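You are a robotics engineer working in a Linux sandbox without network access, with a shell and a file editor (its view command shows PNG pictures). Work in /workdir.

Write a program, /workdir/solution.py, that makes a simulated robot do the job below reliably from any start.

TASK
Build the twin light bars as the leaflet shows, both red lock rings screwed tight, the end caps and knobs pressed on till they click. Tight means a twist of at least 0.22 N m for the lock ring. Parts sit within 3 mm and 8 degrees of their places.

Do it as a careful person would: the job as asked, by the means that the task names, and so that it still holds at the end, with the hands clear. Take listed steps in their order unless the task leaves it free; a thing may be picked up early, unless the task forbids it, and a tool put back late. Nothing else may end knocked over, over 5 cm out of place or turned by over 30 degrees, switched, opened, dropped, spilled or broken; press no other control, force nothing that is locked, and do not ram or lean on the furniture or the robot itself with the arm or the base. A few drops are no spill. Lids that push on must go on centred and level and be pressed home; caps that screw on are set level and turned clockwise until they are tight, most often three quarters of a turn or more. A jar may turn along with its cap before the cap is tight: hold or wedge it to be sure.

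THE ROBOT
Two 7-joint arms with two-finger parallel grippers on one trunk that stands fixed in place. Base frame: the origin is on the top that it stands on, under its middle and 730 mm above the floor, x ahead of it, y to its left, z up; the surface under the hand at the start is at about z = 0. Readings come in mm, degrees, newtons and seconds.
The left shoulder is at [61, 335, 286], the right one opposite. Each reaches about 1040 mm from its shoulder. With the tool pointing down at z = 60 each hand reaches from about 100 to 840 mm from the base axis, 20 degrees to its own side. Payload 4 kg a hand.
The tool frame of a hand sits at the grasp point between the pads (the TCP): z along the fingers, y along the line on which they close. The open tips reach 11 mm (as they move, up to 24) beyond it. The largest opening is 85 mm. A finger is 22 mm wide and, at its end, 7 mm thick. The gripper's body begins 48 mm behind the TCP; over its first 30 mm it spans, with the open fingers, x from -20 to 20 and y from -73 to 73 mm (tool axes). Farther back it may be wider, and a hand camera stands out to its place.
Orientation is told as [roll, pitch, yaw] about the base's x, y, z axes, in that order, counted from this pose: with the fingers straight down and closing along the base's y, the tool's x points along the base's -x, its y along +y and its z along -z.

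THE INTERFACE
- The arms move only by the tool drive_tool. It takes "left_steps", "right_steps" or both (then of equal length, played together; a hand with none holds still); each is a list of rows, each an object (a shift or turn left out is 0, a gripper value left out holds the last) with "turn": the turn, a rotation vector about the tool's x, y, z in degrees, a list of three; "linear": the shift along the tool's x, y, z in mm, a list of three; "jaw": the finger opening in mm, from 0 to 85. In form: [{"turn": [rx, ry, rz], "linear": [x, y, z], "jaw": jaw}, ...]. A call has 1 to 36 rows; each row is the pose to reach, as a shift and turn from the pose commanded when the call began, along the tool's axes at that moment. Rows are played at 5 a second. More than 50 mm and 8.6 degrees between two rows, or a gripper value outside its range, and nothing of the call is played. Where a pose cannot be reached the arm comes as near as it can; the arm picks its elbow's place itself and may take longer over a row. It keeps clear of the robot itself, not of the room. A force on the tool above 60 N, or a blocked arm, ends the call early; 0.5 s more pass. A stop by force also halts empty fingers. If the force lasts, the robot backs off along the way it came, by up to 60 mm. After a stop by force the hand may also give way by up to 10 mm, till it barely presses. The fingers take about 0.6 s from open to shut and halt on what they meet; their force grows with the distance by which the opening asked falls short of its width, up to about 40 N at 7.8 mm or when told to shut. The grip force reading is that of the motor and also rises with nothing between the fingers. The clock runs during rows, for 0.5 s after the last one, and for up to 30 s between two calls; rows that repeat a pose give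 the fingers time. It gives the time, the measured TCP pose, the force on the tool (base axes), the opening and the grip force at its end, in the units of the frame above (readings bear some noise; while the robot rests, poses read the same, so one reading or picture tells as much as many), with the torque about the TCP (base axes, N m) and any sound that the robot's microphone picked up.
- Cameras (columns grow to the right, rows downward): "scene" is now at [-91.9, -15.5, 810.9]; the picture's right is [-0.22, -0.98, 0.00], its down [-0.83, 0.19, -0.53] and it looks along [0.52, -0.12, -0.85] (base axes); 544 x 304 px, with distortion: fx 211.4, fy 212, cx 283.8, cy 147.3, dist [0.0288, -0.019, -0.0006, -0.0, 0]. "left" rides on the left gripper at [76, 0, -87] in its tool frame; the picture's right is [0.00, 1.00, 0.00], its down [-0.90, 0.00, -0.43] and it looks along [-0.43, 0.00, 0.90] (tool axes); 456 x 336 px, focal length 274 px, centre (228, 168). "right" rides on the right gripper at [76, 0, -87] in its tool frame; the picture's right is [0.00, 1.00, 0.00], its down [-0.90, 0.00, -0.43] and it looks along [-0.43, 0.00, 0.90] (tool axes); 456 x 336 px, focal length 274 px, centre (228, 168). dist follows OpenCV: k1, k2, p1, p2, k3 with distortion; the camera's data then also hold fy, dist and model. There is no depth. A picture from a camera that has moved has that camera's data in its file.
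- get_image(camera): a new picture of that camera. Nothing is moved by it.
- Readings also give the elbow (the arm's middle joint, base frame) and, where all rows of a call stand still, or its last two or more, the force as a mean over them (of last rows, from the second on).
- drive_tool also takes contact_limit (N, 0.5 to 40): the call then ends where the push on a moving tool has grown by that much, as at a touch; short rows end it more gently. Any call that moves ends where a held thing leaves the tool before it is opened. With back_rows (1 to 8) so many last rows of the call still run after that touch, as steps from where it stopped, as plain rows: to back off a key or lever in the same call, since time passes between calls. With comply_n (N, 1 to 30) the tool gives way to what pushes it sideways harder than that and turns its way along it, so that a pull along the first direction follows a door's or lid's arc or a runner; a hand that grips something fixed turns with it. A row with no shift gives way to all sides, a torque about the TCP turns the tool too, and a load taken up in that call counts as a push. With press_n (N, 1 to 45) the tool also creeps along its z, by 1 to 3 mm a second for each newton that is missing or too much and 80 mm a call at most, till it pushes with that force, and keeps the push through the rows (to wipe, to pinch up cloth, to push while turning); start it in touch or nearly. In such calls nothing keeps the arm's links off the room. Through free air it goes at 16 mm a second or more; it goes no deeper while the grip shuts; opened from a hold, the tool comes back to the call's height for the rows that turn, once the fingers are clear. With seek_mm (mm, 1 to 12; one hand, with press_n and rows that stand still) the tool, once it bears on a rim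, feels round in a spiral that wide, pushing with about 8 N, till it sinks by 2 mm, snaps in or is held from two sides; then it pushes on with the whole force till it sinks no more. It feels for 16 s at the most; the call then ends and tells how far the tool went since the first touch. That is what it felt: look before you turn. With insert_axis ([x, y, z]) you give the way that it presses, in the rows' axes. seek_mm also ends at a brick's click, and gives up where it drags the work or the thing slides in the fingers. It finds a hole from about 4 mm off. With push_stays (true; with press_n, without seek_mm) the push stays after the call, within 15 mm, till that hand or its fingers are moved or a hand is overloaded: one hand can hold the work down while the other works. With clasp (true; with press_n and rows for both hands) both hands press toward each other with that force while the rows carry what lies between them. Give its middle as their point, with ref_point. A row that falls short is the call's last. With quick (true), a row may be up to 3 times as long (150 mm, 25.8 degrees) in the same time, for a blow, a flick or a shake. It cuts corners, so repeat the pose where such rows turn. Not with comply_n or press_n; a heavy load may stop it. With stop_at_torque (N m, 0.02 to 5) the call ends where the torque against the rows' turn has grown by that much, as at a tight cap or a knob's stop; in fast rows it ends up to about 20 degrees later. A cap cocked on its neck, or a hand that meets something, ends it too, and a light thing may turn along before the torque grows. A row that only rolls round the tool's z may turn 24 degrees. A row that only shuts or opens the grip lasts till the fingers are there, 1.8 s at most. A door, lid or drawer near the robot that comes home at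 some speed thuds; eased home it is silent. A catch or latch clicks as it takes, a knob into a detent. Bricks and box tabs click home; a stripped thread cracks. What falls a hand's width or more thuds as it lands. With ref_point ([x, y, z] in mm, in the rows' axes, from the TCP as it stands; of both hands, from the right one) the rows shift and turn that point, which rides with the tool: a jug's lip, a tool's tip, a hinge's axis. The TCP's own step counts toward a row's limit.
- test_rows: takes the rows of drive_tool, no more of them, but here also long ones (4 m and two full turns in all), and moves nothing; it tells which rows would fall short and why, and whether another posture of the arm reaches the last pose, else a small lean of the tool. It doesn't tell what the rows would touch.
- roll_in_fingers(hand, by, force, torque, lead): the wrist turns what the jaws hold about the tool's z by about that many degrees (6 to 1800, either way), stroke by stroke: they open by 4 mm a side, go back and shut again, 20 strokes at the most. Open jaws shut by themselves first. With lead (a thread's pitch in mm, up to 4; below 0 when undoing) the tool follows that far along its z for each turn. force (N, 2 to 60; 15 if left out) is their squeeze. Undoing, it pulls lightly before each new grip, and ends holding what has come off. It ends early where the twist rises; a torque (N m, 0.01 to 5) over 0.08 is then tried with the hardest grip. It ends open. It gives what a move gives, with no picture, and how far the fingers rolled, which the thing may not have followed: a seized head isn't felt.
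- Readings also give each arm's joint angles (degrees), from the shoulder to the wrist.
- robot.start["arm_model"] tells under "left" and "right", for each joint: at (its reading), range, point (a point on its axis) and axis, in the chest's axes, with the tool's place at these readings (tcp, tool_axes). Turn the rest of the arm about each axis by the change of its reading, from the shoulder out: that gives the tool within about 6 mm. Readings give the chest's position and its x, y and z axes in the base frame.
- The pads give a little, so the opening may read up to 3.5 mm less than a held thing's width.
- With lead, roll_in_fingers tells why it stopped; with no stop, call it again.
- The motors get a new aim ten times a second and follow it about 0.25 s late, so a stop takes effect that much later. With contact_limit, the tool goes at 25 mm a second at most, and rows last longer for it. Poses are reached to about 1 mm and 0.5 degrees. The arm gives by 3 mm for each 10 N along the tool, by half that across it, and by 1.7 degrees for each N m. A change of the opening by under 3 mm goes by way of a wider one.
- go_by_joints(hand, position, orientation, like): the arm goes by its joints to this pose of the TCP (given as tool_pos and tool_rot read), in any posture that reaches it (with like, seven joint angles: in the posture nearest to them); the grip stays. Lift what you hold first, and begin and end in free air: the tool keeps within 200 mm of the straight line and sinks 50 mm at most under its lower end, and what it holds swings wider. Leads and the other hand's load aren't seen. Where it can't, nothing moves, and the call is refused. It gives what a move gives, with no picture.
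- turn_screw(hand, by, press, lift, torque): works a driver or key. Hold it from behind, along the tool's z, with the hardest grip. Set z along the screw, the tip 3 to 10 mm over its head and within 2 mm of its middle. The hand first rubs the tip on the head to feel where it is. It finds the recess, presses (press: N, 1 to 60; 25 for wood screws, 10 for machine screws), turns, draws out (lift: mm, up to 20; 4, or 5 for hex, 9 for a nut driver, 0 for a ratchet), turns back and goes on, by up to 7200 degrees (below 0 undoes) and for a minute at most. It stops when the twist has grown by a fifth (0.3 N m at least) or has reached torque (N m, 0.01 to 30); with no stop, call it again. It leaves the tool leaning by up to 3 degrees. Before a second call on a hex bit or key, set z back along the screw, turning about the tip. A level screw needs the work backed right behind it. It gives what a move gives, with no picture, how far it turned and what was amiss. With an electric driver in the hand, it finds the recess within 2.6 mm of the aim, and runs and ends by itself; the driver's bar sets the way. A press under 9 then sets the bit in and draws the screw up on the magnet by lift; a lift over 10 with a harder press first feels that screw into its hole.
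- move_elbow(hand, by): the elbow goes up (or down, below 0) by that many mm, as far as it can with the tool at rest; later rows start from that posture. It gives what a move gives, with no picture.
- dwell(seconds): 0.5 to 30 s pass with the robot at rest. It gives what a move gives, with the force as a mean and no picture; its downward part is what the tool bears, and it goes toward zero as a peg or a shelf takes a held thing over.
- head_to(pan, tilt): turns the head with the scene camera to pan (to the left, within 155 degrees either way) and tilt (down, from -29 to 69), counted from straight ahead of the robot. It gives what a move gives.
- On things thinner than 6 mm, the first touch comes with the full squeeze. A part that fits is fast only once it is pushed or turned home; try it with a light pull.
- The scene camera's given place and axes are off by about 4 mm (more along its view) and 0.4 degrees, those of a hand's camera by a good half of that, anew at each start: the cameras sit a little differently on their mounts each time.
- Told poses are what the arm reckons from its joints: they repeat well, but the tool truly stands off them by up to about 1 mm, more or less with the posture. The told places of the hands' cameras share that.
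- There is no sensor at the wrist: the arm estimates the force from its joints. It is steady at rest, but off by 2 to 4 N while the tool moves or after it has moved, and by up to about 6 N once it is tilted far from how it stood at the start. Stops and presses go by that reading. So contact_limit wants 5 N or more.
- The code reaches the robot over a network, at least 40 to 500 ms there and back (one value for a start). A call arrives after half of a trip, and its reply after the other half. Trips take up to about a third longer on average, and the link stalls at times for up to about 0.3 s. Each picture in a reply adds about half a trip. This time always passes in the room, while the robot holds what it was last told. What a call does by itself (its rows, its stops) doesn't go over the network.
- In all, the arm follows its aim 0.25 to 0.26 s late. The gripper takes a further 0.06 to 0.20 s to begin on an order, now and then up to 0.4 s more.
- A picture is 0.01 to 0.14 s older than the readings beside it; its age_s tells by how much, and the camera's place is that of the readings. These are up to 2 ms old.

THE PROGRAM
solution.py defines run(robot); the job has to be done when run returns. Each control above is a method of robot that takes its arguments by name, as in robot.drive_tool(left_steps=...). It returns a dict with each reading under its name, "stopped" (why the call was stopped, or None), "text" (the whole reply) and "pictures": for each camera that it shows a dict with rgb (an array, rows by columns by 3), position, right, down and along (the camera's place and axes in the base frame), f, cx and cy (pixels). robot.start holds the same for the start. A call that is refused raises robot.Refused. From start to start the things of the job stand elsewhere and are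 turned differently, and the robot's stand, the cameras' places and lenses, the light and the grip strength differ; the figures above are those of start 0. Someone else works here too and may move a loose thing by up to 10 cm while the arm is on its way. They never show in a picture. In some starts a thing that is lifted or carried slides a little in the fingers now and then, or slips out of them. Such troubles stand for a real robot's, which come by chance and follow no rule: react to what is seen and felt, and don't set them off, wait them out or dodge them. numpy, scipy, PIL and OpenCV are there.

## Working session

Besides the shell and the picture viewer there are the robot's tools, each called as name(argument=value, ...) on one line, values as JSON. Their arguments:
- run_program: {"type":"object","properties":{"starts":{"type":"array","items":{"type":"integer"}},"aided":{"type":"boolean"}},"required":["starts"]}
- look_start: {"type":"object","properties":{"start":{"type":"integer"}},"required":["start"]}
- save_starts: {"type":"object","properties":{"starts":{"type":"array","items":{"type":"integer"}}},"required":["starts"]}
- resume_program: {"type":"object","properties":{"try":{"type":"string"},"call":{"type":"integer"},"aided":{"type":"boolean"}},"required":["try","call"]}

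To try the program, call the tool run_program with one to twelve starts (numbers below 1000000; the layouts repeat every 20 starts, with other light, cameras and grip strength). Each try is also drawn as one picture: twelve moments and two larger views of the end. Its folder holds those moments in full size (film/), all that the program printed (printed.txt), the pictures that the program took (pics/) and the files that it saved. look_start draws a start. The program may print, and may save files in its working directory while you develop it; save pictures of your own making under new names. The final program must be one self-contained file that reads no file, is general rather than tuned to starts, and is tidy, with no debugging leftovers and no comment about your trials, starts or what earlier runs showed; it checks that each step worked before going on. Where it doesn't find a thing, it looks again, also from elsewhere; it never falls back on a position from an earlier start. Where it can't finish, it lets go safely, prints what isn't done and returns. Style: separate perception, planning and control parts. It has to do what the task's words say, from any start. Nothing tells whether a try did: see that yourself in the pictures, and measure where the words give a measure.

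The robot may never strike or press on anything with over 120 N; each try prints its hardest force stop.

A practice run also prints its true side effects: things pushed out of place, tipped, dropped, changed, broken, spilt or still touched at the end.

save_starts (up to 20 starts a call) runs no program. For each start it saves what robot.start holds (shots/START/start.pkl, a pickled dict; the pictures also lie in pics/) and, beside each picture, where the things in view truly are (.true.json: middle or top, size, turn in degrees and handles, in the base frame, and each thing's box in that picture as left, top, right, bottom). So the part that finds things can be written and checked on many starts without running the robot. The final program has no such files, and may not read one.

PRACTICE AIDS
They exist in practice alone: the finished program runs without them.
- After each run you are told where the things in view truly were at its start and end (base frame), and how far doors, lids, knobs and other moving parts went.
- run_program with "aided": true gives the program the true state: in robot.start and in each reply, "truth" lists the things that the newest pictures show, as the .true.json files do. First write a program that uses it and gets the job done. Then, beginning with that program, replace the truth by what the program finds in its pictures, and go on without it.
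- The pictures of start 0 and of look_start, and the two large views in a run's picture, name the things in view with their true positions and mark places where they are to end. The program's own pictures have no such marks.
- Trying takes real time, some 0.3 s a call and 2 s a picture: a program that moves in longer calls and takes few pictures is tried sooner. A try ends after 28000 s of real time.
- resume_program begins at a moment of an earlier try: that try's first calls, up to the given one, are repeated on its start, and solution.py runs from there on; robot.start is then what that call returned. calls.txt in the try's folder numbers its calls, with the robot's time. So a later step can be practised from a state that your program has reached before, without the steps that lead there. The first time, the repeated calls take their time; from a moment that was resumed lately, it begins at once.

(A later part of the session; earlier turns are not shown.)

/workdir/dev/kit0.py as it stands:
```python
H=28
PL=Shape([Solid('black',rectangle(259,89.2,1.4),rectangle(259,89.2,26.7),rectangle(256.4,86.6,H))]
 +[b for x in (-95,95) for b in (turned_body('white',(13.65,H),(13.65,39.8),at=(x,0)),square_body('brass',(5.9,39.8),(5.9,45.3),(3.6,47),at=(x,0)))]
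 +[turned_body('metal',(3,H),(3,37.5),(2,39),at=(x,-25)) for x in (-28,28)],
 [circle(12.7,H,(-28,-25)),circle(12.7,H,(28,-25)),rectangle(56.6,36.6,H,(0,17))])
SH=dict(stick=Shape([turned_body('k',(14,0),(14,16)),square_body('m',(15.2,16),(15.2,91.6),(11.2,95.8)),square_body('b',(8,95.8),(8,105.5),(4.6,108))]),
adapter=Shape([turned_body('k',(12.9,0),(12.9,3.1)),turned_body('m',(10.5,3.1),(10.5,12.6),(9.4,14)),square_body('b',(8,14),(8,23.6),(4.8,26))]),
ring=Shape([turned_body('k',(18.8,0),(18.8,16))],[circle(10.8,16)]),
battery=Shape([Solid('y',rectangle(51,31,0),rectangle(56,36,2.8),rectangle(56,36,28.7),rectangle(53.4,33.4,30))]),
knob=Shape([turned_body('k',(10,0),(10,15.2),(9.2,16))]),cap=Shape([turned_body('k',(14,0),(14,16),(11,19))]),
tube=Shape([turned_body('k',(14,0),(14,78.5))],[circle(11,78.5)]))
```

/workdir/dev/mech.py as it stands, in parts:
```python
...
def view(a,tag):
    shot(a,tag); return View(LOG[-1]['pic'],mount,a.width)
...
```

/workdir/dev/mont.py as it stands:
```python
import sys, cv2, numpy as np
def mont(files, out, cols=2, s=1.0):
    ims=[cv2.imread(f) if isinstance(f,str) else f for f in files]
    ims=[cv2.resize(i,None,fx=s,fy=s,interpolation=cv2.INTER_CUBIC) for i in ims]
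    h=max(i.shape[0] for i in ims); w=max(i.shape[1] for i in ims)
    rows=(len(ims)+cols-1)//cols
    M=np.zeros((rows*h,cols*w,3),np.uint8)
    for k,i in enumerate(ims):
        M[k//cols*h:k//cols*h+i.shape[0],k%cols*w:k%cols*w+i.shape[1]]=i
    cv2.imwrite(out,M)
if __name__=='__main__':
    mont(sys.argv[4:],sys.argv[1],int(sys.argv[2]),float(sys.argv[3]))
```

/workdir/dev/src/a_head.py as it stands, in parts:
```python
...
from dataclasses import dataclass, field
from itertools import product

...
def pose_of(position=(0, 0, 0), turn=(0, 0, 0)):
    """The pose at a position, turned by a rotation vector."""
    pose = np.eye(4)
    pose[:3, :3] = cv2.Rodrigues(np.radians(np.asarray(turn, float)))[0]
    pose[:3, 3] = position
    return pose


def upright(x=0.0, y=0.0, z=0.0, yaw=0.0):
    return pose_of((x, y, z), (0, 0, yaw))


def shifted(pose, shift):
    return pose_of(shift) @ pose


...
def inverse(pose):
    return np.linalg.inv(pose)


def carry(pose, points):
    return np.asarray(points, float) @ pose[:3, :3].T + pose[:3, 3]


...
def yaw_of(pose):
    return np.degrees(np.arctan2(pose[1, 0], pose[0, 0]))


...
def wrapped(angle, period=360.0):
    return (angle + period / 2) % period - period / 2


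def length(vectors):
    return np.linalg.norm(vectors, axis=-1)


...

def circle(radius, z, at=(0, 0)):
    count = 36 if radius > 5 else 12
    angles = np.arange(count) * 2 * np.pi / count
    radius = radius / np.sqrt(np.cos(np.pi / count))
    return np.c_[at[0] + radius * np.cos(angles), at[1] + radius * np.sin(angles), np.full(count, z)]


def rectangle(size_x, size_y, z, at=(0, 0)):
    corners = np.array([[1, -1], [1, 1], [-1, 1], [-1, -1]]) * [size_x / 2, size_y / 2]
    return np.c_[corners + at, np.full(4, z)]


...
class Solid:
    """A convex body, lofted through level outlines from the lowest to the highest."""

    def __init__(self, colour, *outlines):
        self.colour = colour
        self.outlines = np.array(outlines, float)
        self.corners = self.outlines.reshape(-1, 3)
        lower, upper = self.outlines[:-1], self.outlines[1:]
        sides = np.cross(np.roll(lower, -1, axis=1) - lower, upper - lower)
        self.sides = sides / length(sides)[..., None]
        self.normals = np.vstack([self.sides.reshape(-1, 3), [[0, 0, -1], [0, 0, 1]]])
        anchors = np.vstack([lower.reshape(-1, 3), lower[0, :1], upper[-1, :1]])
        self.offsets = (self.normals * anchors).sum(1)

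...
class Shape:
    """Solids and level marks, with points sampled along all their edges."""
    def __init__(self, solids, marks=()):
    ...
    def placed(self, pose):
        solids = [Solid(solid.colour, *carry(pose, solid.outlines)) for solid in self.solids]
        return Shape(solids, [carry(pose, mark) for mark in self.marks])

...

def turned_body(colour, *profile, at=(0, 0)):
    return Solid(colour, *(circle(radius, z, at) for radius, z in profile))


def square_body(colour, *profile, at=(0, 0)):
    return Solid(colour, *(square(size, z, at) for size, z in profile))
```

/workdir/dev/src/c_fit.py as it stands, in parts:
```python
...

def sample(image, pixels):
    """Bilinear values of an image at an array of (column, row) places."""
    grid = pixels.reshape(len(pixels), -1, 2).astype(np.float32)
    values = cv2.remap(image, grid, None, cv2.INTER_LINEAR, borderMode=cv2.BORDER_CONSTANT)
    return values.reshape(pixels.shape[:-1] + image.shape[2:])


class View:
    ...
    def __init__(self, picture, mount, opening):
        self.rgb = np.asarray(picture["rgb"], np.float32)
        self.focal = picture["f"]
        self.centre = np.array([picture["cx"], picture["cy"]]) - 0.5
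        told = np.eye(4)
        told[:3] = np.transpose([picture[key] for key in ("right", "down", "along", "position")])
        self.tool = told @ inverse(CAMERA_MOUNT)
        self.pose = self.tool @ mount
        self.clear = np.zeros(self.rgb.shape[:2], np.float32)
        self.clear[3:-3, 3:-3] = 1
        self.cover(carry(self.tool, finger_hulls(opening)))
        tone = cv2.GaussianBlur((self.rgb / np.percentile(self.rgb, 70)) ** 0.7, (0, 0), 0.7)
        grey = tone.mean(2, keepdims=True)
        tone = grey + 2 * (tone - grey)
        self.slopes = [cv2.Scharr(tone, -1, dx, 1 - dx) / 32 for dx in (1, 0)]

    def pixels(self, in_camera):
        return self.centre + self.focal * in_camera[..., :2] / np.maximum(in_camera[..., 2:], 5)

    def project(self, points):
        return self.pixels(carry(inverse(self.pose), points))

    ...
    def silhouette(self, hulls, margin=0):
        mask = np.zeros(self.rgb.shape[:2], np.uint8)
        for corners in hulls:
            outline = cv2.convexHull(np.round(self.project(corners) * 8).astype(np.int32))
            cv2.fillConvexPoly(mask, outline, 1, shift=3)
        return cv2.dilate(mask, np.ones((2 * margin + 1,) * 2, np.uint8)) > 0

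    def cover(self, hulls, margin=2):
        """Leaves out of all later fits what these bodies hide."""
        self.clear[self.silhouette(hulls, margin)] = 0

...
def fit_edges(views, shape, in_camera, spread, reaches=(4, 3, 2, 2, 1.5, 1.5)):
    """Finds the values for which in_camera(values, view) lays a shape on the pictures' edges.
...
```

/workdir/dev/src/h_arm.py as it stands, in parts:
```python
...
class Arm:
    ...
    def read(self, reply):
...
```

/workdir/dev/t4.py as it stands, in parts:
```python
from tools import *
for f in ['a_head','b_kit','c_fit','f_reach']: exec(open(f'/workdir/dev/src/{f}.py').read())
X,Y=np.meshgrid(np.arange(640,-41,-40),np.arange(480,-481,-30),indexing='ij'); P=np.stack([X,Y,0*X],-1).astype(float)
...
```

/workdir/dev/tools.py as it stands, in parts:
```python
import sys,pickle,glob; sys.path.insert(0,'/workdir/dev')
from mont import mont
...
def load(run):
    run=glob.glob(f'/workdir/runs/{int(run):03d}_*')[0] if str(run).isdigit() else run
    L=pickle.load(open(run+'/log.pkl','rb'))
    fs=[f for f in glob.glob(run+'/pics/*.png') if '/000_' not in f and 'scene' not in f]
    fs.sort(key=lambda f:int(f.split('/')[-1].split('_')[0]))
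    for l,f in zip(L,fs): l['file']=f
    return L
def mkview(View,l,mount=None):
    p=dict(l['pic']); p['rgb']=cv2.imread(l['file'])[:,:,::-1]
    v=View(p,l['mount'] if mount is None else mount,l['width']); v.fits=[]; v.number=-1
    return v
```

View /tmp/a.png

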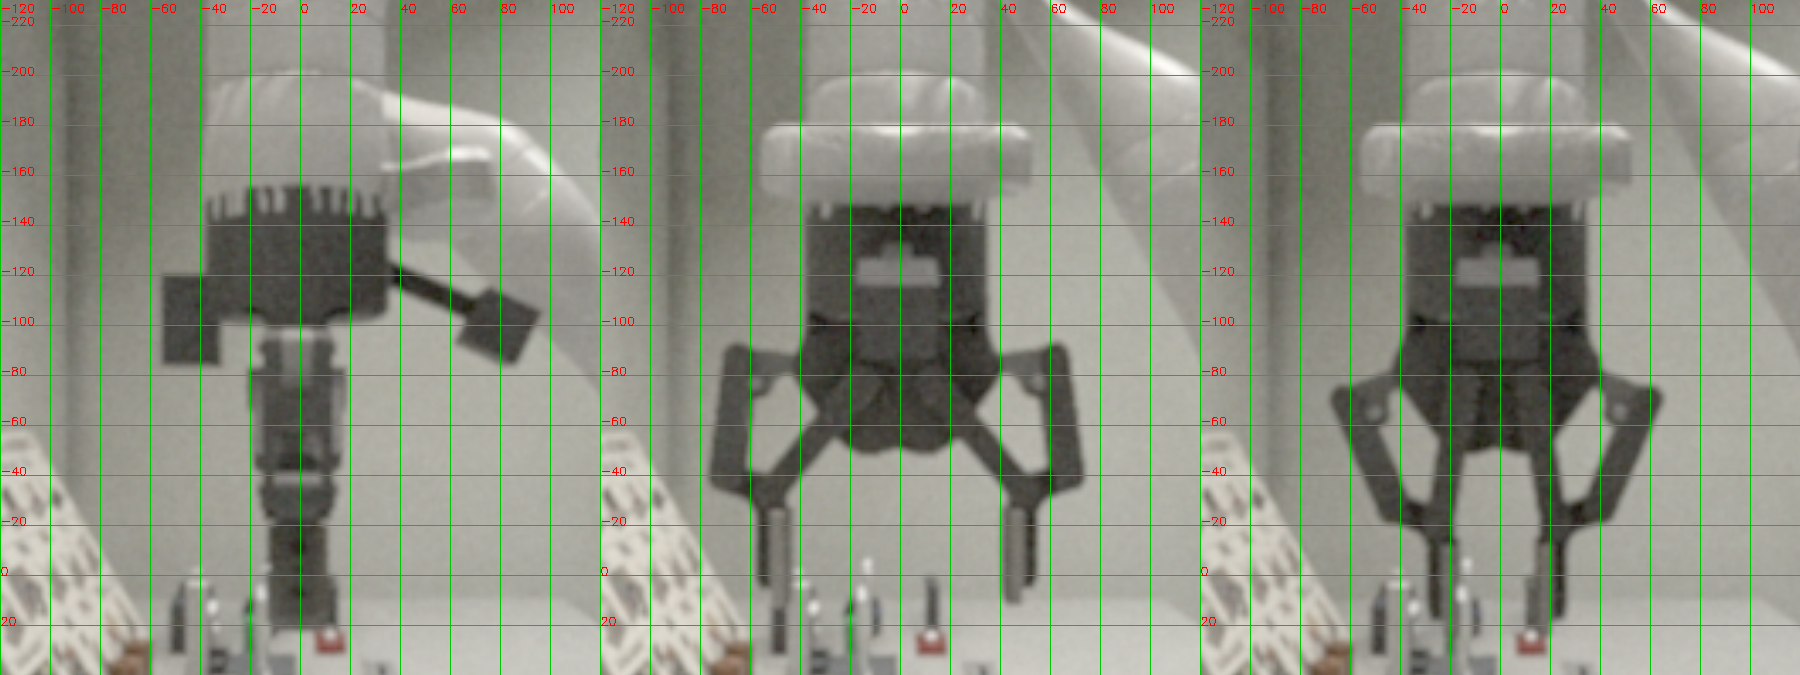

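```bash
cd /workdir/dev
ls ../runs/003_start8/pics ../runs/002_start1/pics; cat > /tmp/v3.py <<'E'
import sys; sys.path.insert(0,'/workdir/dev')
from tools import *
for f in ['a_head','b_kit','c_fit']: exec(open(f'/workdir/dev/src/{f}.py').read())
ims=[]
for s in (0,1,2,4,6,7,11,12,16,18):
    L=load(f'/workdir/runs/010_start{s}')
    t=[t for l in L for t in l['truth'] or [] if t['name']=='battery pack'][0]
    P=upright(*t['centre'][:2],0,t['yaw'])
    for side in (1,-1):
        best=None
        for l in L[:16]:
            v=mkview(View,l); c=carry(P,(0,18*side,15)); px=v.project(c)
            if not(10<px[0]<446 and 10<px[1]<326) or v.clear[int(px[1]),int(px[0])]<1: continue
            d=v.pose[:3,3]-c; q=d@P[:3,1]*side/length(d)**2
            if best is None or q>best[0]: best=(q,v)
        v=best[1]; X,Z=np.meshgrid(np.arange(-36,36,.4)*-side,np.arange(40,-10,-.4))
        im=sample(v.rgb,v.project(carry(P,np.stack([X,0*X+18*side,Z],-1)))); im=(255*(im/255)**.6).astype('u1')[:,:,::-1].copy()
        cv2.putText(im,f'{s} y{side:+d}',(3,12),0,.4,(0,0,255)); ims.append(im)
mont(ims,'/tmp/a.png',8)
E
python3 /tmp/v3.py
```

```text
../runs/002_start1/pics:
000_left.json
000_left.png
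000_right.json
000_right.png
000_scene.json
000_scene.png

../runs/003_start8/pics:
000_left.json
000_left.png
000_right.json
000_right.png
000_scene.json
000_scene.png
005_left.json
005_left.png
007_left.json
007_left.png
009_left.json
009_left.png
012_left.json
012_left.png
014_left.json
014_left.png
017_left.json
017_left.png
019_left.json
019_left.png
021_left.json
021_left.png
024_left.json
024_left.png
026_left.json
026_left.png
029_left.json
029_left.png
031_left.json
031_left.png
033_left.json
033_left.png
036_scene.json
036_scene.png
```

View /tmp/a.png

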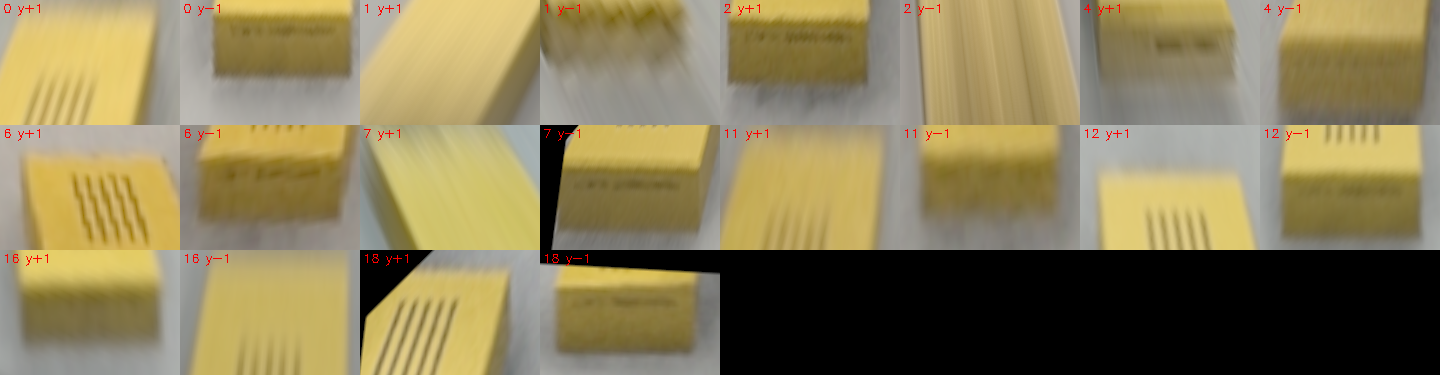

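```bash
cd /workdir/dev; cat >> tools.py <<'E'
NAMES={'battery pack':'battery','white knob':'white knob','blue knob':'blue knob','foot adapter':'adapter','lock ring':'ring','light stick':'stick','diffuser tube':'tube','end cap':'cap','light bar plinth':'plinth'}
def truths(L):
    T=[]
    for l in L:
        for t in l['truth'] or []:
            if not any(u['name']==t['name'] and np.linalg.norm(np.subtract(u['centre'],t['centre']))<5 for u in T): T.append(t)
    return T
E
cat > /tmp/v4.py <<'E'
import sys; sys.path.insert(0,'/workdir/dev')
from tools import *
for f in ['a_head','b_kit','c_fit']: exec(open(f'/workdir/dev/src/{f}.py').read())
exec(open('/workdir/dev/kit0.py').read())
from collections import defaultdict,Counter
D=defaultdict(list)
for s in (0,1,2,4,6,7,11,12,16,18):
    L=load(f'/workdir/runs/010_start{s}')[:16]; T=truths(L); print(s,len(T),dict(Counter(NAMES.get(t['name'],t['name']) for t in T)))
    for l in L:
        v=mkview(View,l); g=v.rgb.mean(2); lo,hi=np.percentile(g,(55,90)); white=np.median(v.rgb[(g>=lo)&(g<=hi)],0)
        lg=np.log(cv2.GaussianBlur(v.rgb,(0,0),.7)/white+.05); F=np.stack([lg.mean(2),lg[...,0]-lg[...,1],lg[...,1]-lg[...,2]],-1)
        for t in T:
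            n=NAMES.get(t['name']); 
            if n in(None,'plinth'): continue
            sh=SH[n.split()[-1]]; P=upright(*t['centre'][:2],0,t['yaw']); done=v.clear<1
            for k,so in reversed(list(enumerate(sh.solids))):
                m=v.silhouette([carry(P,so.corners)]); e=(cv2.erode(m.astype('u1'),np.ones((3,3)))>0)&~done; done|=m
                if e.sum()>8: D[n,k].append(np.median(F[e],0))
for k,x in sorted(D.items()): print(k,len(x),*[np.percentile(np.array(x)[:,i],(3,15,50,85,97)) for i in range(3)])
E
python3 /tmp/v4.py
```

```text
0 16 {'plinth': 1, 'adapter': 2, 'stick': 4, 'tube': 4, 'battery': 1, 'ring': 2, 'cap': 1, 'blue knob': 1}
1 16 {'plinth': 1, 'adapter': 2, 'stick': 4, 'tube': 4, 'battery': 1, 'ring': 2, 'cap': 1, 'blue knob': 1}
2 16 {'plinth': 1, 'adapter': 2, 'stick': 4, 'tube': 4, 'battery': 1, 'ring': 2, 'cap': 1, 'blue knob': 1}
4 16 {'plinth': 1, 'adapter': 2, 'stick': 4, 'tube': 4, 'battery': 1, 'ring': 2, 'cap': 1, 'blue knob': 1}
6 16 {'plinth': 1, 'adapter': 2, 'stick': 4, 'tube': 4, 'battery': 1, 'ring': 2, 'cap': 1, 'blue knob': 1}
7 16 {'plinth': 1, 'adapter': 2, 'stick': 4, 'tube': 4, 'battery': 1, 'ring': 2, 'cap': 1, 'blue knob': 1}
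11 16 {'plinth': 1, 'adapter': 2, 'stick': 4, 'tube': 4, 'battery': 1, 'ring': 2, 'cap': 1, 'blue knob': 1}
12 16 {'plinth': 1, 'adapter': 2, 'stick': 4, 'tube': 4, 'battery': 1, 'ring': 2, 'cap': 1, 'blue knob': 1}
16 18 {'plinth': 1, 'adapter': 2, 'stick': 4, 'tube': 4, 'battery': 1, 'ring': 2, 'cap': 2, 'blue knob': 1, 'white knob': 1}
18 16 {'plinth': 1, 'adapter': 2, 'stick': 4, 'tube': 4, 'battery': 1, 'ring': 2, 'cap': 1, 'blue knob': 1}
('adapter', 0) 153 [-0.37 -0.24 -0.08  0.15  0.28] [-0.01 -0.    0.    0.01  0.01] [-0.03 -0.02 -0.02 -0.01  0.  ]
('adapter', 1) 150 [-0.31 -0.21  0.01  0.29  0.4 ] [-0.    0.    0.01  0.01  0.02] [-0.03 -0.02 -0.01  0.    0.02]
('adapter', 2) 139 [-0.82 -0.62 -0.29  0.07  0.39] [0.02 0.08 0.14 0.18 0.19] [0.04 0.18 0.39 0.54 0.65]
('battery', 0) 82 [-0.88 -0.78 -0.18 -0.02  0.07] [0.17 0.18 0.2  0.2  0.21] [0.57 0.7  0.89 0.99 1.03]
('blue knob', 0) 76 [-0.95 -0.42 -0.21 -0.04  0.06] [-0.53 -0.51 -0.45 -0.31 -0.11] [-0.58 -0.57 -0.54 -0.45 -0.24]
('cap', 0) 86 [-1.66 -1.11 -0.89 -0.66 -0.48] [-0.02 -0.01  0.    0.01  0.02] [-0.04 -0.03 -0.02 -0.01  0.01]
('ring', 0) 125 [-1.43 -1.2  -0.67 -0.37 -0.24] [0.67 0.84 0.92 1.   1.04] [0.19 0.27 0.33 0.4  0.44]
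('stick', 0) 299 [-1.64 -1.44 -1.1  -0.78 -0.51] [-0.04 -0.01  0.    0.01  0.02] [-0.02 -0.01 -0.    0.01  0.03]
('stick', 1) 287 [-0.78 -0.35 -0.21 -0.12 -0.04] [0.   0.01 0.02 0.02 0.03] [-0.    0.02  0.04  0.06  0.08]
('stick', 2) 191 [-0.8  -0.68 -0.45 -0.09  0.2 ] [0.04 0.08 0.16 0.18 0.19] [0.09 0.26 0.48 0.61 0.7 ]
('tube', 0) 282 [-0.64 -0.4  -0.3  -0.21 -0.14] [-0.16 -0.16 -0.15 -0.13 -0.1 ] [-0.18 -0.17 -0.16 -0.14 -0.12]
('white knob', 0) 8 [-0.2  -0.06  0.28  0.42  0.45] [0.   0.   0.01 0.01 0.01] [-0.    0.01  0.01  0.02  0.02]
```

```bash
cd /workdir/dev; python3 - <<'E'
s=open('src/a_head.py').read()
s=s.replace("from itertools import product","from functools import cached_property\nfrom itertools import product")
s=s.replace('''    def __init__(self, colour, *outlines):
        self.colour = colour
''','''    def __init__(self, *outlines):
''').replace("Solid(solid.colour, *carry","Solid(*carry").replace("def turned_body(colour, *profile","def turned_body(*profile").replace("def square_body(colour, *profile","def square_body(*profile").replace("Solid(colour, *(","Solid(*(")
s=s.replace('''def circle(radius, z, at=(0, 0)):
    count = 36 if radius > 5 else 12
''','''def circle(radius, z, at=(0, 0)):
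    count = 36 if radius > 9 else 12
''')
open('src/a_head.py','w').write(s)
E
cat > src/b_kit.py <<'E'


@dataclass(eq=False)
class Kind:
    """A sort of part. Its frame lies in the middle of its base, with z up as it is fitted."""
    name: str
    shape: Shape
    patches: list  # (colour, points) that tell it from other things, the most telling first
    symmetry: float = 0  # the turn about z after which it is the same; 0 where it is round
    width: float = 0  # between the pads
    grip_height: float = 0  # of the TCP over the base
    entry: float = 0  # how far it goes down from the top of its peg or well
    clicks: bool = False


STUDS = ((-95, 0), (95, 0))
BLUE_SHAFT, WHITE_SHAFT, WELL = (-28, -25), (28, -25), (0, 17)
DECK = 28
KNOB_SHAPE = Shape([turned_body((10, 0), (10, 15.2), (9.2, 16))])

PLINTH = Kind(
    "plinth",
    Shape([Solid(rectangle(259, 89.2, 1.4), rectangle(259, 89.2, 26.7), rectangle(256.4, 86.6, DECK))]
          + [turned_body((13.65, DECK), (13.65, 39.8), at=at) for at in STUDS]
          + [square_body((5.9, 39.8), (5.9, 45.3), (3.6, 47), at=at) for at in STUDS]
          + [turned_body((3, DECK), (3, 37.5), (2, 39), at=at) for at in (BLUE_SHAFT, WHITE_SHAFT)],
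          [circle(12.7, DECK, BLUE_SHAFT), circle(12.7, DECK, WHITE_SHAFT), rectangle(56.6, 36.6, DECK, WELL)]),
    [("blue", circle(8, DECK, BLUE_SHAFT)), ("pale", circle(8, DECK, WHITE_SHAFT)), ("black", rectangle(240, 72, DECK))]
    + [("pale", circle(9, 40, at)) for at in STUDS],
    symmetry=360)
BATTERY = Kind(
    "battery pack",
    Shape([Solid(rectangle(51, 31, 0), rectangle(56, 36, 2.8), rectangle(56, 36, 28.7), rectangle(53.4, 33.4, 30))]),
    [("yellow", np.vstack([rectangle(48, 28, 30), rectangle(40, 10, 30), rectangle(16, 30, 30)]))],
    symmetry=360, width=36, grip_height=38, entry=16)
WHITE_KNOB = Kind("white knob", KNOB_SHAPE, [("white", circle(6, 16))], width=19.6, grip_height=27, entry=11, clicks=True)
BLUE_KNOB = Kind("blue knob", KNOB_SHAPE, [("blue", circle(6, 16))], width=19.6, grip_height=27, entry=11, clicks=True)
ADAPTER = Kind(
    "foot adapter",
    Shape([turned_body((12.9, 0), (12.9, 3.1)), turned_body((10.5, 3.1), (10.5, 12.6), (9.4, 14)),
           square_body((8, 14), (8, 23.6), (4.8, 26))]),
    [("brass", circle(2.5, 22)), ("pale", circle(9, 12))],
    symmetry=90, width=20.8, grip_height=28.5, entry=7)
RING = Kind("lock ring", Shape([turned_body((18.8, 0), (18.8, 16))], [circle(10.8, 16)]), [("red", circle(15, 16))],
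            width=37.6, grip_height=25, entry=29)
STICK = Kind(
    "light stick",
    Shape([turned_body((14, 0), (14, 16)), square_body((15.2, 16), (15.2, 91.6), (11.2, 95.8)),
           square_body((8, 95.8), (8, 105.5), (4.6, 108))]),
    [("brass", circle(2.5, 104)), ("black", circle(12, 13)), ("pale", circle(5, 55))],
    symmetry=90, width=15.2, grip_height=95, entry=12)
TUBE = Kind("diffuser tube", Shape([turned_body((14, 0), (14, 78.5))], [circle(11, 78.5)]), [("sky", circle(12.5, 77))],
            width=27.2, grip_height=75, entry=92)
CAP = Kind("end cap", Shape([turned_body((14, 0), (14, 16), (11, 19))]), [("black", circle(9, 17))],
           width=27.6, grip_height=27, entry=12, clicks=True)

DOWN = np.diag([-1.0, 1, -1, 1])
CAMERA_MOUNT = pose_of((75.7, 0, -86.7), (0, -25.49, 0)) @ upright(yaw=90)


def tip_reach(opening):
    """How far the fingertips stand beyond the TCP at this opening."""
    return np.interp(opening, (0, 20, 40, 60, 75, 85), (24.2, 23.8, 22.2, 18.8, 14.8, 11))


def finger_hulls(opening):
    """The corners, in the tool's frame, of the pads and of the links behind them."""
    inner, tip = opening / 2, tip_reach(opening)
    pad = list(product((-11, 11), (inner, inner + 8), (tip - 38, tip)))
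    back = [(x, inner + y, tip - z) for x in (-14, 14) for y, z in ((7, 12), (13, 18), (26, 50), (3, 50))]
    link = [(x, y, z) for x in (-20, 20) for y, z in ((inner + 6, tip - 40), (inner + 24, tip - 38), (76, -58), (12, -84))]
    return np.array([np.multiply(hull, (1, side, 1)) for hull in (pad, back, link) for side in (1, -1)])
E
python3 - <<'E'
s=open('/workdir/dev/src/c_fit.py').read()
s=s.replace('''def sample(image''','''# Bounds of each colour in: brightness, brightness over its surroundings, red over green, green over blue (all as logs).
COLOURS = {
    "red": ((-3, -3, 0.55, 0.1), (1, 3, 1.4, 0.6)),
    "yellow": ((-3, -3, 0.1, 0.5), (1, 3, 0.32, 1.3)),
    "brass": ((-1.3, -3, 0.03, 0.18), (1, 3, 0.3, 0.9)),
    "blue": ((-3, -3, -0.8, -0.9), (1, 3, -0.25, -0.33)),
    "sky": ((-3, -3, -0.25, -0.3), (1, 3, -0.06, -0.06)),
    "black": ((-4, -3, -0.1, -0.12), (-0.42, 0.3, 0.1, 0.1)),
    "white": ((-0.5, 0.06, -0.06, -0.06), (2, 3, 0.06, 0.08)),
    "pale": ((-0.55, -3, -0.08, -0.1), (2, 3, 0.1, 0.22)),
}
COLOUR_BLUR = np.array([0.2, 0.08, 0.05, 0.08])


def sample(image''',1).replace("=\n\n\n# Bounds","=\n\n# Bounds")
s=s.replace('''    def pixels(self, in_camera):''','''    @cached_property
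    def tints(self):
        """The picture in the terms of COLOURS, with the table as grey."""
        grey = self.rgb.mean(2)
        low, high = np.percentile(grey, (55, 90))
        table = np.median(self.rgb[(grey >= low) & (grey <= high)], axis=0)
        red, green, blue = cv2.split(np.log(cv2.GaussianBlur(self.rgb, (0, 0), 0.7) / table + 0.05))
        around = cv2.medianBlur(grey.astype(np.uint8), 2 * int(28 * self.focal / self.pose[2, 3]) + 1)
        bright = (red + green + blue) / 3
        return np.dstack([bright, bright - np.log(around / table.mean() + 0.05), red - green, green - blue])

    def likeness(self, colour, pixels):
        """How well these pixels show a colour (0 to 1), and whether they show anything."""
        if colour not in self.paints:
            low, high = COLOURS[colour]
            within = np.minimum(self.tints - low, high - self.tints) / COLOUR_BLUR
            self.paints[colour] = np.clip(within.min(2) + 0.5, 0, 1).astype(np.float32)
        shown = sample(self.clear, pixels)
        return np.array([sample(self.paints[colour], pixels) * shown, shown])

    def pixels(self, in_camera):''')
s=s.replace("for dx in (1, 0)]\n","for dx in (1, 0)]\n        self.paints = {}\n")
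open('/workdir/dev/src/c_fit.py','w').write(s)
E
cat > src/d_find.py <<'E'


CELL = 2.5
CORNER = np.array([-60.0, -560])
GRID = CORNER + CELL * np.indices((320, 448)).transpose(1, 2, 0)


def likely_spots(views, colour, points, count):
    """The places over the table where the pictures agree best on a lone patch of this colour."""
    middle = points.mean(0)
    size = max(length(points - middle).mean(), 3) / CELL
    level = np.dstack([GRID, np.full(GRID.shape[:2], middle[2])])
    votes, shown = sum(view.likeness(colour, view.project(level)) for view in views)
    share = votes / (shown + 0.5)
    score = cv2.GaussianBlur(share, (0, 0), 0.8 * size) - cv2.GaussianBlur(share, (0, 0), 2 * size)
    peaks = (score == ndimage.maximum_filter(score, 7)) & (score > 0.02)
    return GRID[peaks][np.argsort(-score[peaks])[:count]]


def colour_match(views, kind, poses):
    """For each pose, how well the pictures show the kind's colours there."""
    shares = []
    for colour, points in kind.patches:
        places = np.array([carry(pose, points) for pose in poses])
        votes, shown = sum(view.likeness(colour, view.project(places)) for view in views).mean(2)
        shares.append(votes / (shown + 0.05))
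    return np.prod(shares, axis=0) ** (1 / len(shares))


def showing(views, shape, pose, share=0.5):
    """The views that show at least this share of a shape."""
    points = carry(pose, shape.points)
    return [view for view in views if sample(view.clear, view.project(points)).mean() >= share]


def settle(views, kind, poses, spread=3.0):
    """Fits a thing on the table from each of these poses; gives the best pose with its score."""
    views = showing(views, kind.shape, poses[0])
    fits = [(poses[0], 0.0)]
    for pose in poses if views else ():
        def moved(values):
            return upright(*pose[:2, 3] + values[:2], 0, values[2]) @ shifted(pose, pose[:3, 3] * (-1, -1, 0))

        values, support = fit_edges(views, kind.shape, lambda values, view: inverse(view.pose) @ moved(values),
                                    (spread, spread, 10), reaches=(4, 3, 2, 2))
        fits.append((moved(values), support * np.sqrt(colour_match(views, kind, [moved(values)])[0])))
    return max(fits, key=lambda fit: fit[1])


def search(views, kind, count, rest=np.eye(4)):
    """Finds where things of a kind may rest on the table; gives (pose, score) from the best down."""
    colour, points = kind.patches[0]
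    points = carry(rest, points)
    centred = shifted(rest, points.mean(0) * (-1, -1, 0))
    period = kind.symmetry if abs(rest[2, 2]) > 0.99 else 360
    finds = []
    for spot in likely_spots(views, colour, points, count + 6):
        poses = [upright(*spot, 0, yaw) @ centred for yaw in np.arange(0, period or 1, 30 if period == 90 else 3)]
        matches = colour_match(views, kind, poses)
        if matches.max() > 0.25:
            finds.append(settle(views, kind, poses if period == 90 else [poses[matches.argmax()]]))
    return sorted(finds, key=lambda find: -find[1])
E
cat > t5.py <<'E'
from tools import *
import time
for f in ['a_head','b_kit','c_fit','d_find']: exec(open(f'/workdir/dev/src/{f}.py').read())
ims=[]
for s in sys.argv[1:] or (0,1,2,4,6,7,11,12,16,18):
    L=load(f'/workdir/runs/010_start{s}')[:16]; T=truths(L); t0=time.time()
    views=[mkview(View,l) for l in L if l['tag']=='survey']
    f=search(views,PLINTH,1); pl=f[0][0]; print('start',s,'plinth',[round(x[1],2) for x in f],pl[:2,3],round(yaw_of(pl),1),[(t['centre'],t['yaw']) for t in T if 'plinth' in t['name']])
    mounts={}
    for side in ('left','right'):
        cv=[mkview(View,l) for l in L if l['tag']=='calib' and l['side']==side]
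        v,sup=fit_edges(cv,PLINTH.shape,lambda v,view: inverse(view.tool@CAMERA_MOUNT@pose_of(v[:3],v[3:6]))@pl@upright(v[6],v[7],0,v[8]),[3,3,3,.5,.5,.5,5,5,3],reaches=(8,6,4,3,2,2,1.5,1.5))
        mounts[side]=CAMERA_MOUNT@pose_of(v[:3],v[3:6]); print('  ',side,v,round(sup,2))
    views=[mkview(View,l,mounts[l['side']]) for l in L if l['tag']=='survey']
    for v in views: v.cover([carry(pl,so.corners) for so in PLINTH.shape.solids],1)
    for kind,n in ((STICK,4),(TUBE,4),(BATTERY,1),(RING,2),(ADAPTER,2),(CAP,2),(BLUE_KNOB,1),(WHITE_KNOB,1)):
        f=search(views,kind,n); out=''
        for i,(p,sc) in enumerate(f[:n+2]):
            d=[(length(p[:2,3]-t['centre'][:2]),wrapped(yaw_of(p)-t['yaw'],90)) for t in T if t['name']==kind.name]
            d=min(d) if d else (99,0)
            out+=('| ' if i==n else '')+'%.2f'%sc+((('(%.1f,%.0f) '%d) if kind.symmetry else '(%.1f) '%d[0]) if d[0]<10 else '[%.0f,%.0f] '%tuple(p[:2,3]))
        print('  ',kind.name[:10],out)
        for p,sc in f[:n]:
            for v in views: v.cover([carry(p,so.corners) for so in kind.shape.solids],1)
    print('   time %.1f'%(time.time()-t0))
E
python3 t5.py 0 1 2 4
```

```text
start 0 plinth [np.float64(0.32), np.float64(0.09), np.float64(0.07), np.float64(0.03)] [315.11 -46.8 ] -89.7 [([318.0, -47.0, 24.0], -90.0)]
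   left [ 0.05 -4.07  2.91 -0.01  0.1   0.04 -0.05  2.54 -0.11] 0.84
   right [ 0.35 -1.96 -3.03 -0.37  0.34  0.16  0.51  1.6  -0.1 ] 0.74
   light stic 0.54(1.7,-0) 0.54(0.4,11) 0.53(0.5,-4) 0.48(2.0,8) | 0.17[580,-154] 0.17[269,429] 
   diffuser t 0.66(0.5) 0.63(1.8) 0.34(2.6) 0.22(5.1) 
   battery pa 0.60(2.0,-0) 
   lock ring 0.70(1.4) 0.67(1.5) 
   foot adapt 0.46(2.4,6) 0.43(0.4,4) | 0.21[543,-53] 0.17[497,328] 
   end cap 0.81[305,-299] 0.65(0.5) | 0.28[457,556] 0.25[606,520] 
   blue knob 0.70(0.9) | 0.36[335,492] 
   white knob 0.67[412,35] | 0.24[518,196] 0.22[480,464] 
   time 3.1
start 1 plinth [np.float64(0.6), np.float64(0.09), np.float64(0.08), np.float64(0.05), np.float64(0.04), np.float64(0.03)] [307.95  17.23] -90.2 [([307.0, 20.0, 24.0], -90.0)]
   left [-0.21 -1.15  1.87 -0.04 -0.03 -0.03 -0.87 -0.31  0.05] 0.83
   right [ 0.77 -0.04 -4.53 -0.13 -0.18 -0.1  -1.04 -0.32  0.04] 0.76
   light stic 0.65(2.0,-4) 0.58(2.5,3) 0.57(1.9,-2) 0.51(2.0,7) | 0.17[571,-165] 0.14[270,428] 
   diffuser t 0.77(2.7) 0.32(3.6) 0.29(4.9) 0.11[200,213] 
   battery pa 0.75(1.6,0) 
   lock ring 0.82(1.7) 0.64(2.2) 
   foot adapt 0.56(2.6,-13) 0.54(1.9,2) | 0.25[529,135] 0.21[536,-61] 
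   end cap 0.88[247,-210] 0.83(2.0) | 0.32[456,552] 0.26[606,518] 
   blue knob 0.82(2.3) | 0.41[335,489] 
   white knob 0.77[452,76] | 0.30[527,188] 0.25[479,460] 
   time 3.2
start 2 plinth [np.float64(0.35), np.float64(0.08), np.float64(0.04), np.float64(0.04), np.float64(0.03), 0.0] [325.46 -27.72] -73.7 [([327.0, -28.0, 24.0], -74.0)]
   left [ 0.1  -1.49  2.65  0.13  0.1   0.01  0.7   1.56  0.18] 0.87
   right [ 0.9   0.62  5.1  -0.17 -0.1   0.01  1.1   2.03  0.05] 0.81
   light stic 0.64(0.5,5) 0.59(0.2,-1) 0.59(1.6,1) 0.54(1.1,-2) | 0.19[571,-121] 0.16[579,-20] 
   diffuser t 0.82(0.8) 0.75(1.0) 0.32(2.4) 0.11[151,-38] | 0.08[54,-15] 
   battery pa 0.73(1.3,-0) 
   lock ring 0.83(1.3) 0.80(0.2) 
   foot adapt 0.68(0.9,3) 0.57(0.9,3) | 0.25[525,180] 0.19[539,-22] 
   end cap 0.94(2.2) 0.90[402,-277] | 0.33[453,555] 0.32[368,327] 
   blue knob 0.88(0.2) | 0.42[331,492] 
   white knob 0.68[333,173] | 0.24[521,-59] 0.23[521,-7] 
   time 3.1
start 4 plinth [np.float64(0.44), np.float64(0.09), np.float64(0.04), np.float64(0.04), np.float64(0.04)] [413.32 -42.25] -90.2 [([414.0, -41.0, 24.0], -91.0)]
   left [ 2.11  1.44  2.21 -0.26 -0.12 -0.11 -2.33  0.88 -0.37] 0.74
   right [ 1.11  0.83 -6.59 -0.03  0.05 -0.04 -1.96  0.86 -0.6 ] 0.82
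   light stic 0.60(0.9,2) 0.59(0.4,-1) 0.52(1.0,-5) 0.51(1.8,4) | 0.18[585,-207] 0.10[616,102] 
   diffuser t 0.70(1.2) 0.68(0.6) 0.27(3.9) 0.14[159,-209] | 0.09[417,532] 
   battery pa 0.70(0.4,-0) 
   lock ring 0.69(1.4) 0.35(9.6) 
   foot adapt 0.67(1.0,10) 0.67(1.1,-1) | 0.29[550,-103] 0.24[272,440] 
   end cap 0.82(1.3) 0.78[113,-269] | 0.26[546,-120] 0.21[598,528] 
   blue knob 0.77(1.2) | 0.37[335,496] 
   white knob 0.67[244,183] | 0.26[533,147] 0.20[534,10] 
   time 3.0
```

```bash
cd /workdir/dev; python3 - <<'E'
s=open('src/b_kit.py').read()
s=s.replace('''[circle(11, 78.5)]), [("sky", circle(12.5, 77))],
            width''','''[circle(11, 78.5)]),
            [("sky", np.vstack([circle(12.5, z) for z in (5, 40, 77)]))], width''')
open('src/b_kit.py','w').write(s)
s=open('src/d_find.py').read()
s=s.replace("size = max(length(points - middle).mean(), 3) / CELL","size = np.clip(length(points[:, :2] - middle[:2]).mean(), 3, 15) / CELL").replace("0.8 * size) - cv2.GaussianBlur(share, (0, 0), 2 * size)","size) - cv2.GaussianBlur(share, (0, 0), 3 * size)")
s=s.replace("places = np.array([carry(pose, points) for pose in poses])","places = points @ poses[:, :3, :3].transpose(0, 2, 1) + poses[:, None, :3, 3]").replace("    shares = []\n","    poses, shares = np.array(poses), []\n")
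s=s.replace('''        matches = colour_match(views, kind, poses)
        if matches.max() > 0.25:
            finds.append(settle(views, kind, poses if period == 90 else [poses[matches.argmax()]]))
''','''        best = poses[colour_match(views, kind, poses).argmax()]
        matches = colour_match(views, kind, [shifted(best, nudge) for nudge in NUDGES])
        if matches.max() > 0.25:
            nudge = NUDGES[matches > 0.95 * matches.max()].mean(0)
            finds.append(settle(views, kind, [shifted(pose, nudge) for pose in (poses if period == 90 else [best])]))
''').replace("transpose(1, 2, 0)\n","transpose(1, 2, 0)\nNUDGES = np.array(list(product(range(-10, 11, 2), range(-10, 11, 2), [0])))\n",1)
open('src/d_find.py','w').write(s)
s=open('t5.py').read()
s=s.replace("[round(x[1],2) for x in f]","np.array([x[1] for x in f[:2]])").replace("print('  ',kind.name[:10],out)","print(' ',kind.name.split()[-1][:3],out,end='')")
open('t5.py','w').write(s)
E
python3 t5.py
```

```text
start 0 plinth [0.26 0.09] [319.84 -48.95] -90.4 [([318.0, -47.0, 24.0], -90.0)]
   left [ 0.01 -4.08  2.91 -0.01  0.11  0.02 -2.2  -2.19  0.6 ] 0.84
   right [ 0.32 -1.96 -3.03 -0.37  0.35  0.13 -1.62 -3.11  0.62] 0.74
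  sti 0.54(0.6,-3) 0.54(0.4,10) 0.53(1.6,0) 0.48(2.0,8) | 0.17[269,430] 0.12[586,-62]   tub 0.67(0.5) 0.66(1.3) 0.63(1.8) 0.56(1.6)   pac 0.60(2.0,-0) | 0.06[255,474]   rin 0.70(1.3) 0.67(1.4)   ada 0.46(2.3,6) 0.44(0.5,4) | 0.21[273,439] 0.21[272,500]   cap 0.81[305,-299] 0.65(0.4) | 0.29[457,557] 0.26[-67,559]   kno 0.70(0.9) | 0.43[334,497]   kno 0.68[412,35] | 0.27[541,-206] 0.23[550,459]    time 3.2
start 1 plinth [0.6  0.09] [307.95  17.23] -90.2 [([307.0, 20.0, 24.0], -90.0)]
   left [-0.21 -1.16  1.87 -0.04 -0.03 -0.03 -0.87 -0.31  0.05] 0.83
   right [ 0.77 -0.04 -4.53 -0.13 -0.18 -0.1  -1.04 -0.32  0.04] 0.76
  sti 0.65(2.0,-4) 0.58(2.5,3) 0.57(1.9,-1) 0.52(2.1,9) | 0.17[571,-165] 0.12[267,423]   tub 0.79(1.8) 0.77(2.2) 0.76(2.7) 0.70(1.2) | 0.09[-55,1]   pac 0.75(1.6,0) | 0.07[258,467]   rin 0.82(1.7) 0.64(2.2)   ada 0.55(2.5,-10) 0.54(1.9,2) | 0.24[259,435] 0.21[273,495]   cap 0.89[247,-210] 0.83(2.0) | 0.33[458,562] 0.29[-64,563]   kno 0.82(2.3) | 0.41[335,489]   kno 0.77[452,76] | 0.33[528,-103] 0.29[527,188]    time 3.2
start 2 plinth [0.35 0.08] [325.46 -27.72] -73.7 [([327.0, -28.0, 24.0], -74.0)]
   left [ 0.1  -1.49  2.65  0.13  0.1   0.01  0.7   1.56  0.18] 0.87
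   right [ 0.9   0.62  5.1  -0.17 -0.1   0.01  1.1   2.03  0.05] 0.81
  sti 0.64(0.5,5) 0.59(0.2,-1) 0.59(1.6,2) 0.54(1.1,-2) | 0.20[572,-122] 0.16[579,-20]   tub 0.81(0.8) 0.76(1.4) 0.76(1.0) 0.76(1.1)   pac 0.73(1.3,0) | 0.07[255,471] 0.03[253,415]   rin 0.83(1.3) 0.81(0.2)   ada 0.68(0.9,3) 0.57(0.9,-3) | 0.25[271,496] 0.19[536,-22]   cap 0.93(2.2) 0.90[402,-277] | 0.29[361,562] 0.28[368,327]   kno 0.88(0.2) | 0.41[331,492]   kno 0.68[333,173] | 0.32[547,458] 0.24[521,-59]    time 3.2
start 4 plinth [0.44 0.09] [413.44 -42.26] -90.1 [([414.0, -41.0, 24.0], -91.0)]
   left [ 2.11  1.44  2.21 -0.26 -0.11 -0.11 -2.35  0.76 -0.43] 0.74
   right [ 1.11  0.83 -6.59 -0.03  0.05 -0.04 -1.98  0.75 -0.65] 0.82
  sti 0.60(0.9,2) 0.59(0.3,7) 0.52(1.0,-5) 0.51(1.8,4) | 0.17[584,-205] 0.11[611,101]   tub 0.74(1.3) 0.68(1.2) 0.67(0.6) 0.60(0.3) | 0.05[-67,-4]   pac 0.70(0.4,-0)   rin 0.83(0.9) 0.69(1.4)   ada 0.69(0.9,-5) 0.67(1.0,10) | 0.30[550,-103] 0.19[273,498]   cap 0.92[113,-269] 0.82(1.3) | 0.25[-68,559] 0.21[44,5]   kno 0.77(1.3) | 0.38[333,491]   kno 0.67[244,183] | 0.26[533,147] 0.24[549,460]    time 3.0
start 6 plinth [0.42 0.11] [262.66 -35.9 ] -78.9 [([263.0, -36.0, 24.0], -79.0)]
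   left [-0.28  0.97  0.33  0.01 -0.11 -0.04 -0.15  0.05  0.15] 0.72
   right [-0.22  2.04  4.16  0.07  0.11  0.05  0.03  0.16  0.13] 0.77
  sti 0.60(0.7,-0) 0.55(0.7,-2) 0.53(0.8,-7) 0.52(0.1,7) | 0.22[590,533] 0.18[539,-172]   tub 0.79(1.2) 0.71(0.5) 0.70(0.5) 0.70(0.3) | 0.13[-36,3]   pac 0.82(0.5,1) | 0.14[236,426] 0.07[237,488]   rin 0.79(0.5) 0.75(0.7)   ada 0.60(0.1,-1) 0.58(0.4,-4) | 0.21[210,435] 0.21[500,-67]   cap 0.89[386,-306] 0.79(0.7) | 0.39[314,566] 0.31[407,562]   kno 0.81(0.3) | 0.46[285,493]   kno 0.69[427,-72] | 0.27[487,181] 0.26[497,-222]    time 3.0
start 7 plinth [0.52 0.14] [344.9  -34.54] -93.8 [([345.0, -35.0, 24.0], -94.0)]
   left [ 0.61 -0.08 -2.   -0.15  0.05 -0.02 -0.13  0.49 -0.05] 0.82
   right [ 1.47  0.62 -2.74 -0.37 -0.08 -0.09 -0.14  1.29  0.14] 0.82
  sti 0.62(0.8,3) 0.59(0.7,5) 0.57(0.8,4) 0.55(1.1,-5) | 0.18[586,-163] 0.15[269,431]   tub 0.74(1.2) 0.72(0.7) 0.67(0.2) 0.63(0.4) | 0.14[-63,5] 0.08[8,26]   pac 0.71(1.4,-1) | 0.09[259,472] 0.06[285,431]   rin 0.80(1.4) 0.79(1.3)   ada 0.67(1.1,16) 0.64(1.1,6) | 0.22[550,-64] 0.19[575,-171]   cap 0.84[384,-225] 0.80(1.4) | 0.28[449,567] 0.14[726,268]   kno 0.79(1.3) | 0.46[334,498]   kno 0.64[185,162] | 0.27[535,189] 0.27[545,-214]    time 3.1
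start 11 plinth [0.59 0.11] [346.1   60.57] -89.7 [([345.0, 60.0, 24.0], -90.0)]
   left [-0.03  0.59  1.15  0.07 -0.29 -0.12  0.12 -0.45 -0.13] 0.74
   right [-0.1  -0.45 -2.2   0.04 -0.05 -0.04  0.04 -0.7   0.01] 0.81
  sti 0.59(1.2,0) 0.56(1.1,6) 0.55(0.5,-6) 0.50(0.5,-6) | 0.13[590,37]   tub 0.73(1.1) 0.71(0.5) 0.64(0.8) 0.59(0.7) | 0.10[-68,-3]   pac 0.61(1.7,-1)   rin 0.70(0.7) 0.63(1.0) | 0.09[406,489]   ada 0.62(0.4,-6) 0.59(0.5,3) | 0.20[276,534] 0.17[545,31]   cap 0.79[347,-152] 0.71(0.8) | 0.16[44,1] 0.11[729,377]   kno 0.79(0.8)   kno 0.66[325,414] | 0.28[526,283] 0.26[545,-119]    time 2.8
start 12 plinth [0.55 0.11] [341.51  20.41] -91.0 [([342.0, 21.0, 24.0], -91.0)]
   left [ 0.13  0.98 -3.42 -0.16  0.27  0.1  -0.49  0.77 -0.04] 0.78
   right [ 1.67  0.25 -0.97  0.02 -0.08 -0.14  0.19  0.21  0.14] 0.78
  sti 0.53(1.5,9) 0.51(1.1,6) 0.51(0.8,2) 0.50(2.0,-3) | 0.17[578,-172] 0.09[586,-74]   tub 0.67(0.4) 0.66(0.6) 0.66(0.7) 0.62(0.4) | 0.06[-58,3]   pac 0.78(0.7,1)   rin 0.67(0.3) 0.63(1.0)   ada 0.57(1.0,-3) 0.50(0.6,5) | 0.26[258,439] 0.24[540,-68]   cap 0.80[445,-239] 0.66(0.5) | 0.33[364,566] 0.17[-67,559]   kno 0.78(1.0) | 0.43[334,496]   kno 0.63[368,212] | 0.26[537,-222] 0.25[526,179]    time 2.9
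start 16 plinth [0.33 0.08] [ 345.26 -109.48] -91.3 [([345.0, -110.0, 24.0], -90.0)]
   left [ 0.74 -3.41 -4.49  0.    0.08  0.04 -0.79 -0.57  1.18] 0.81
   right [ 0.1   0.84  3.09 -0.21  0.04  0.08  0.68  0.33  1.24] 0.73
  sti 0.56(1.3,-10) 0.55(2.2,2) 0.48(0.9,1) 0.48(1.3,-3) | 0.10[583,-117] 0.10[576,-18]   tub 0.67(0.9) 0.65(0.8) 0.62(0.6) 0.53(1.3) | 0.06[-58,-3]   pac 0.59(1.7,0) | 0.03[276,390]   rin 0.68(1.6) 0.65(0.4)   ada 0.54(2.0,16) 0.51(1.4,-27) | 0.35[577,372] 0.23[540,-121]   cap 0.72(1.9) 0.61(0.9) | 0.41[602,387] 0.27[456,467]   kno 0.81(0.3) | 0.29[335,395] 0.19[254,517]   kno 0.55(0.6) | 0.29[548,500] 0.26[543,-274]    time 2.9
start 18 plinth [0.49 0.1 ] [294.67  -8.12] -90.0 [([295.0, -10.0, 24.0], -90.0)]
   left [-1.9  -1.61 -0.57 -0.49  0.01  0.13  1.62  0.55  0.06] 0.73
   right [-0.89 -1.49  4.07 -0.19  0.15  0.12  0.74  0.08 -0.21] 0.76
  sti 0.54(0.9,-6) 0.53(0.2,5) 0.52(1.1,5) 0.49(0.8,-1) | 0.19[591,535] 0.11[541,-4]   tub 0.64(1.3) 0.63(0.8) 0.61(1.3) 0.59(1.3) | 0.07[-49,2]   pac 0.68(1.7,0) | 0.07[235,432]   rin 0.73(1.0) 0.67(1.0)   ada 0.61(0.7,1) 0.57(1.1,8) | 0.22[496,-101] 0.18[430,379]   cap 0.74(0.7) 0.73[429,-17] | 0.32[314,566] 0.23[406,555]   kno 0.77(0.3) | 0.48[284,496]   kno 0.72[164,317] | 0.28[485,-142] 0.26[496,149]    time 3.3
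```

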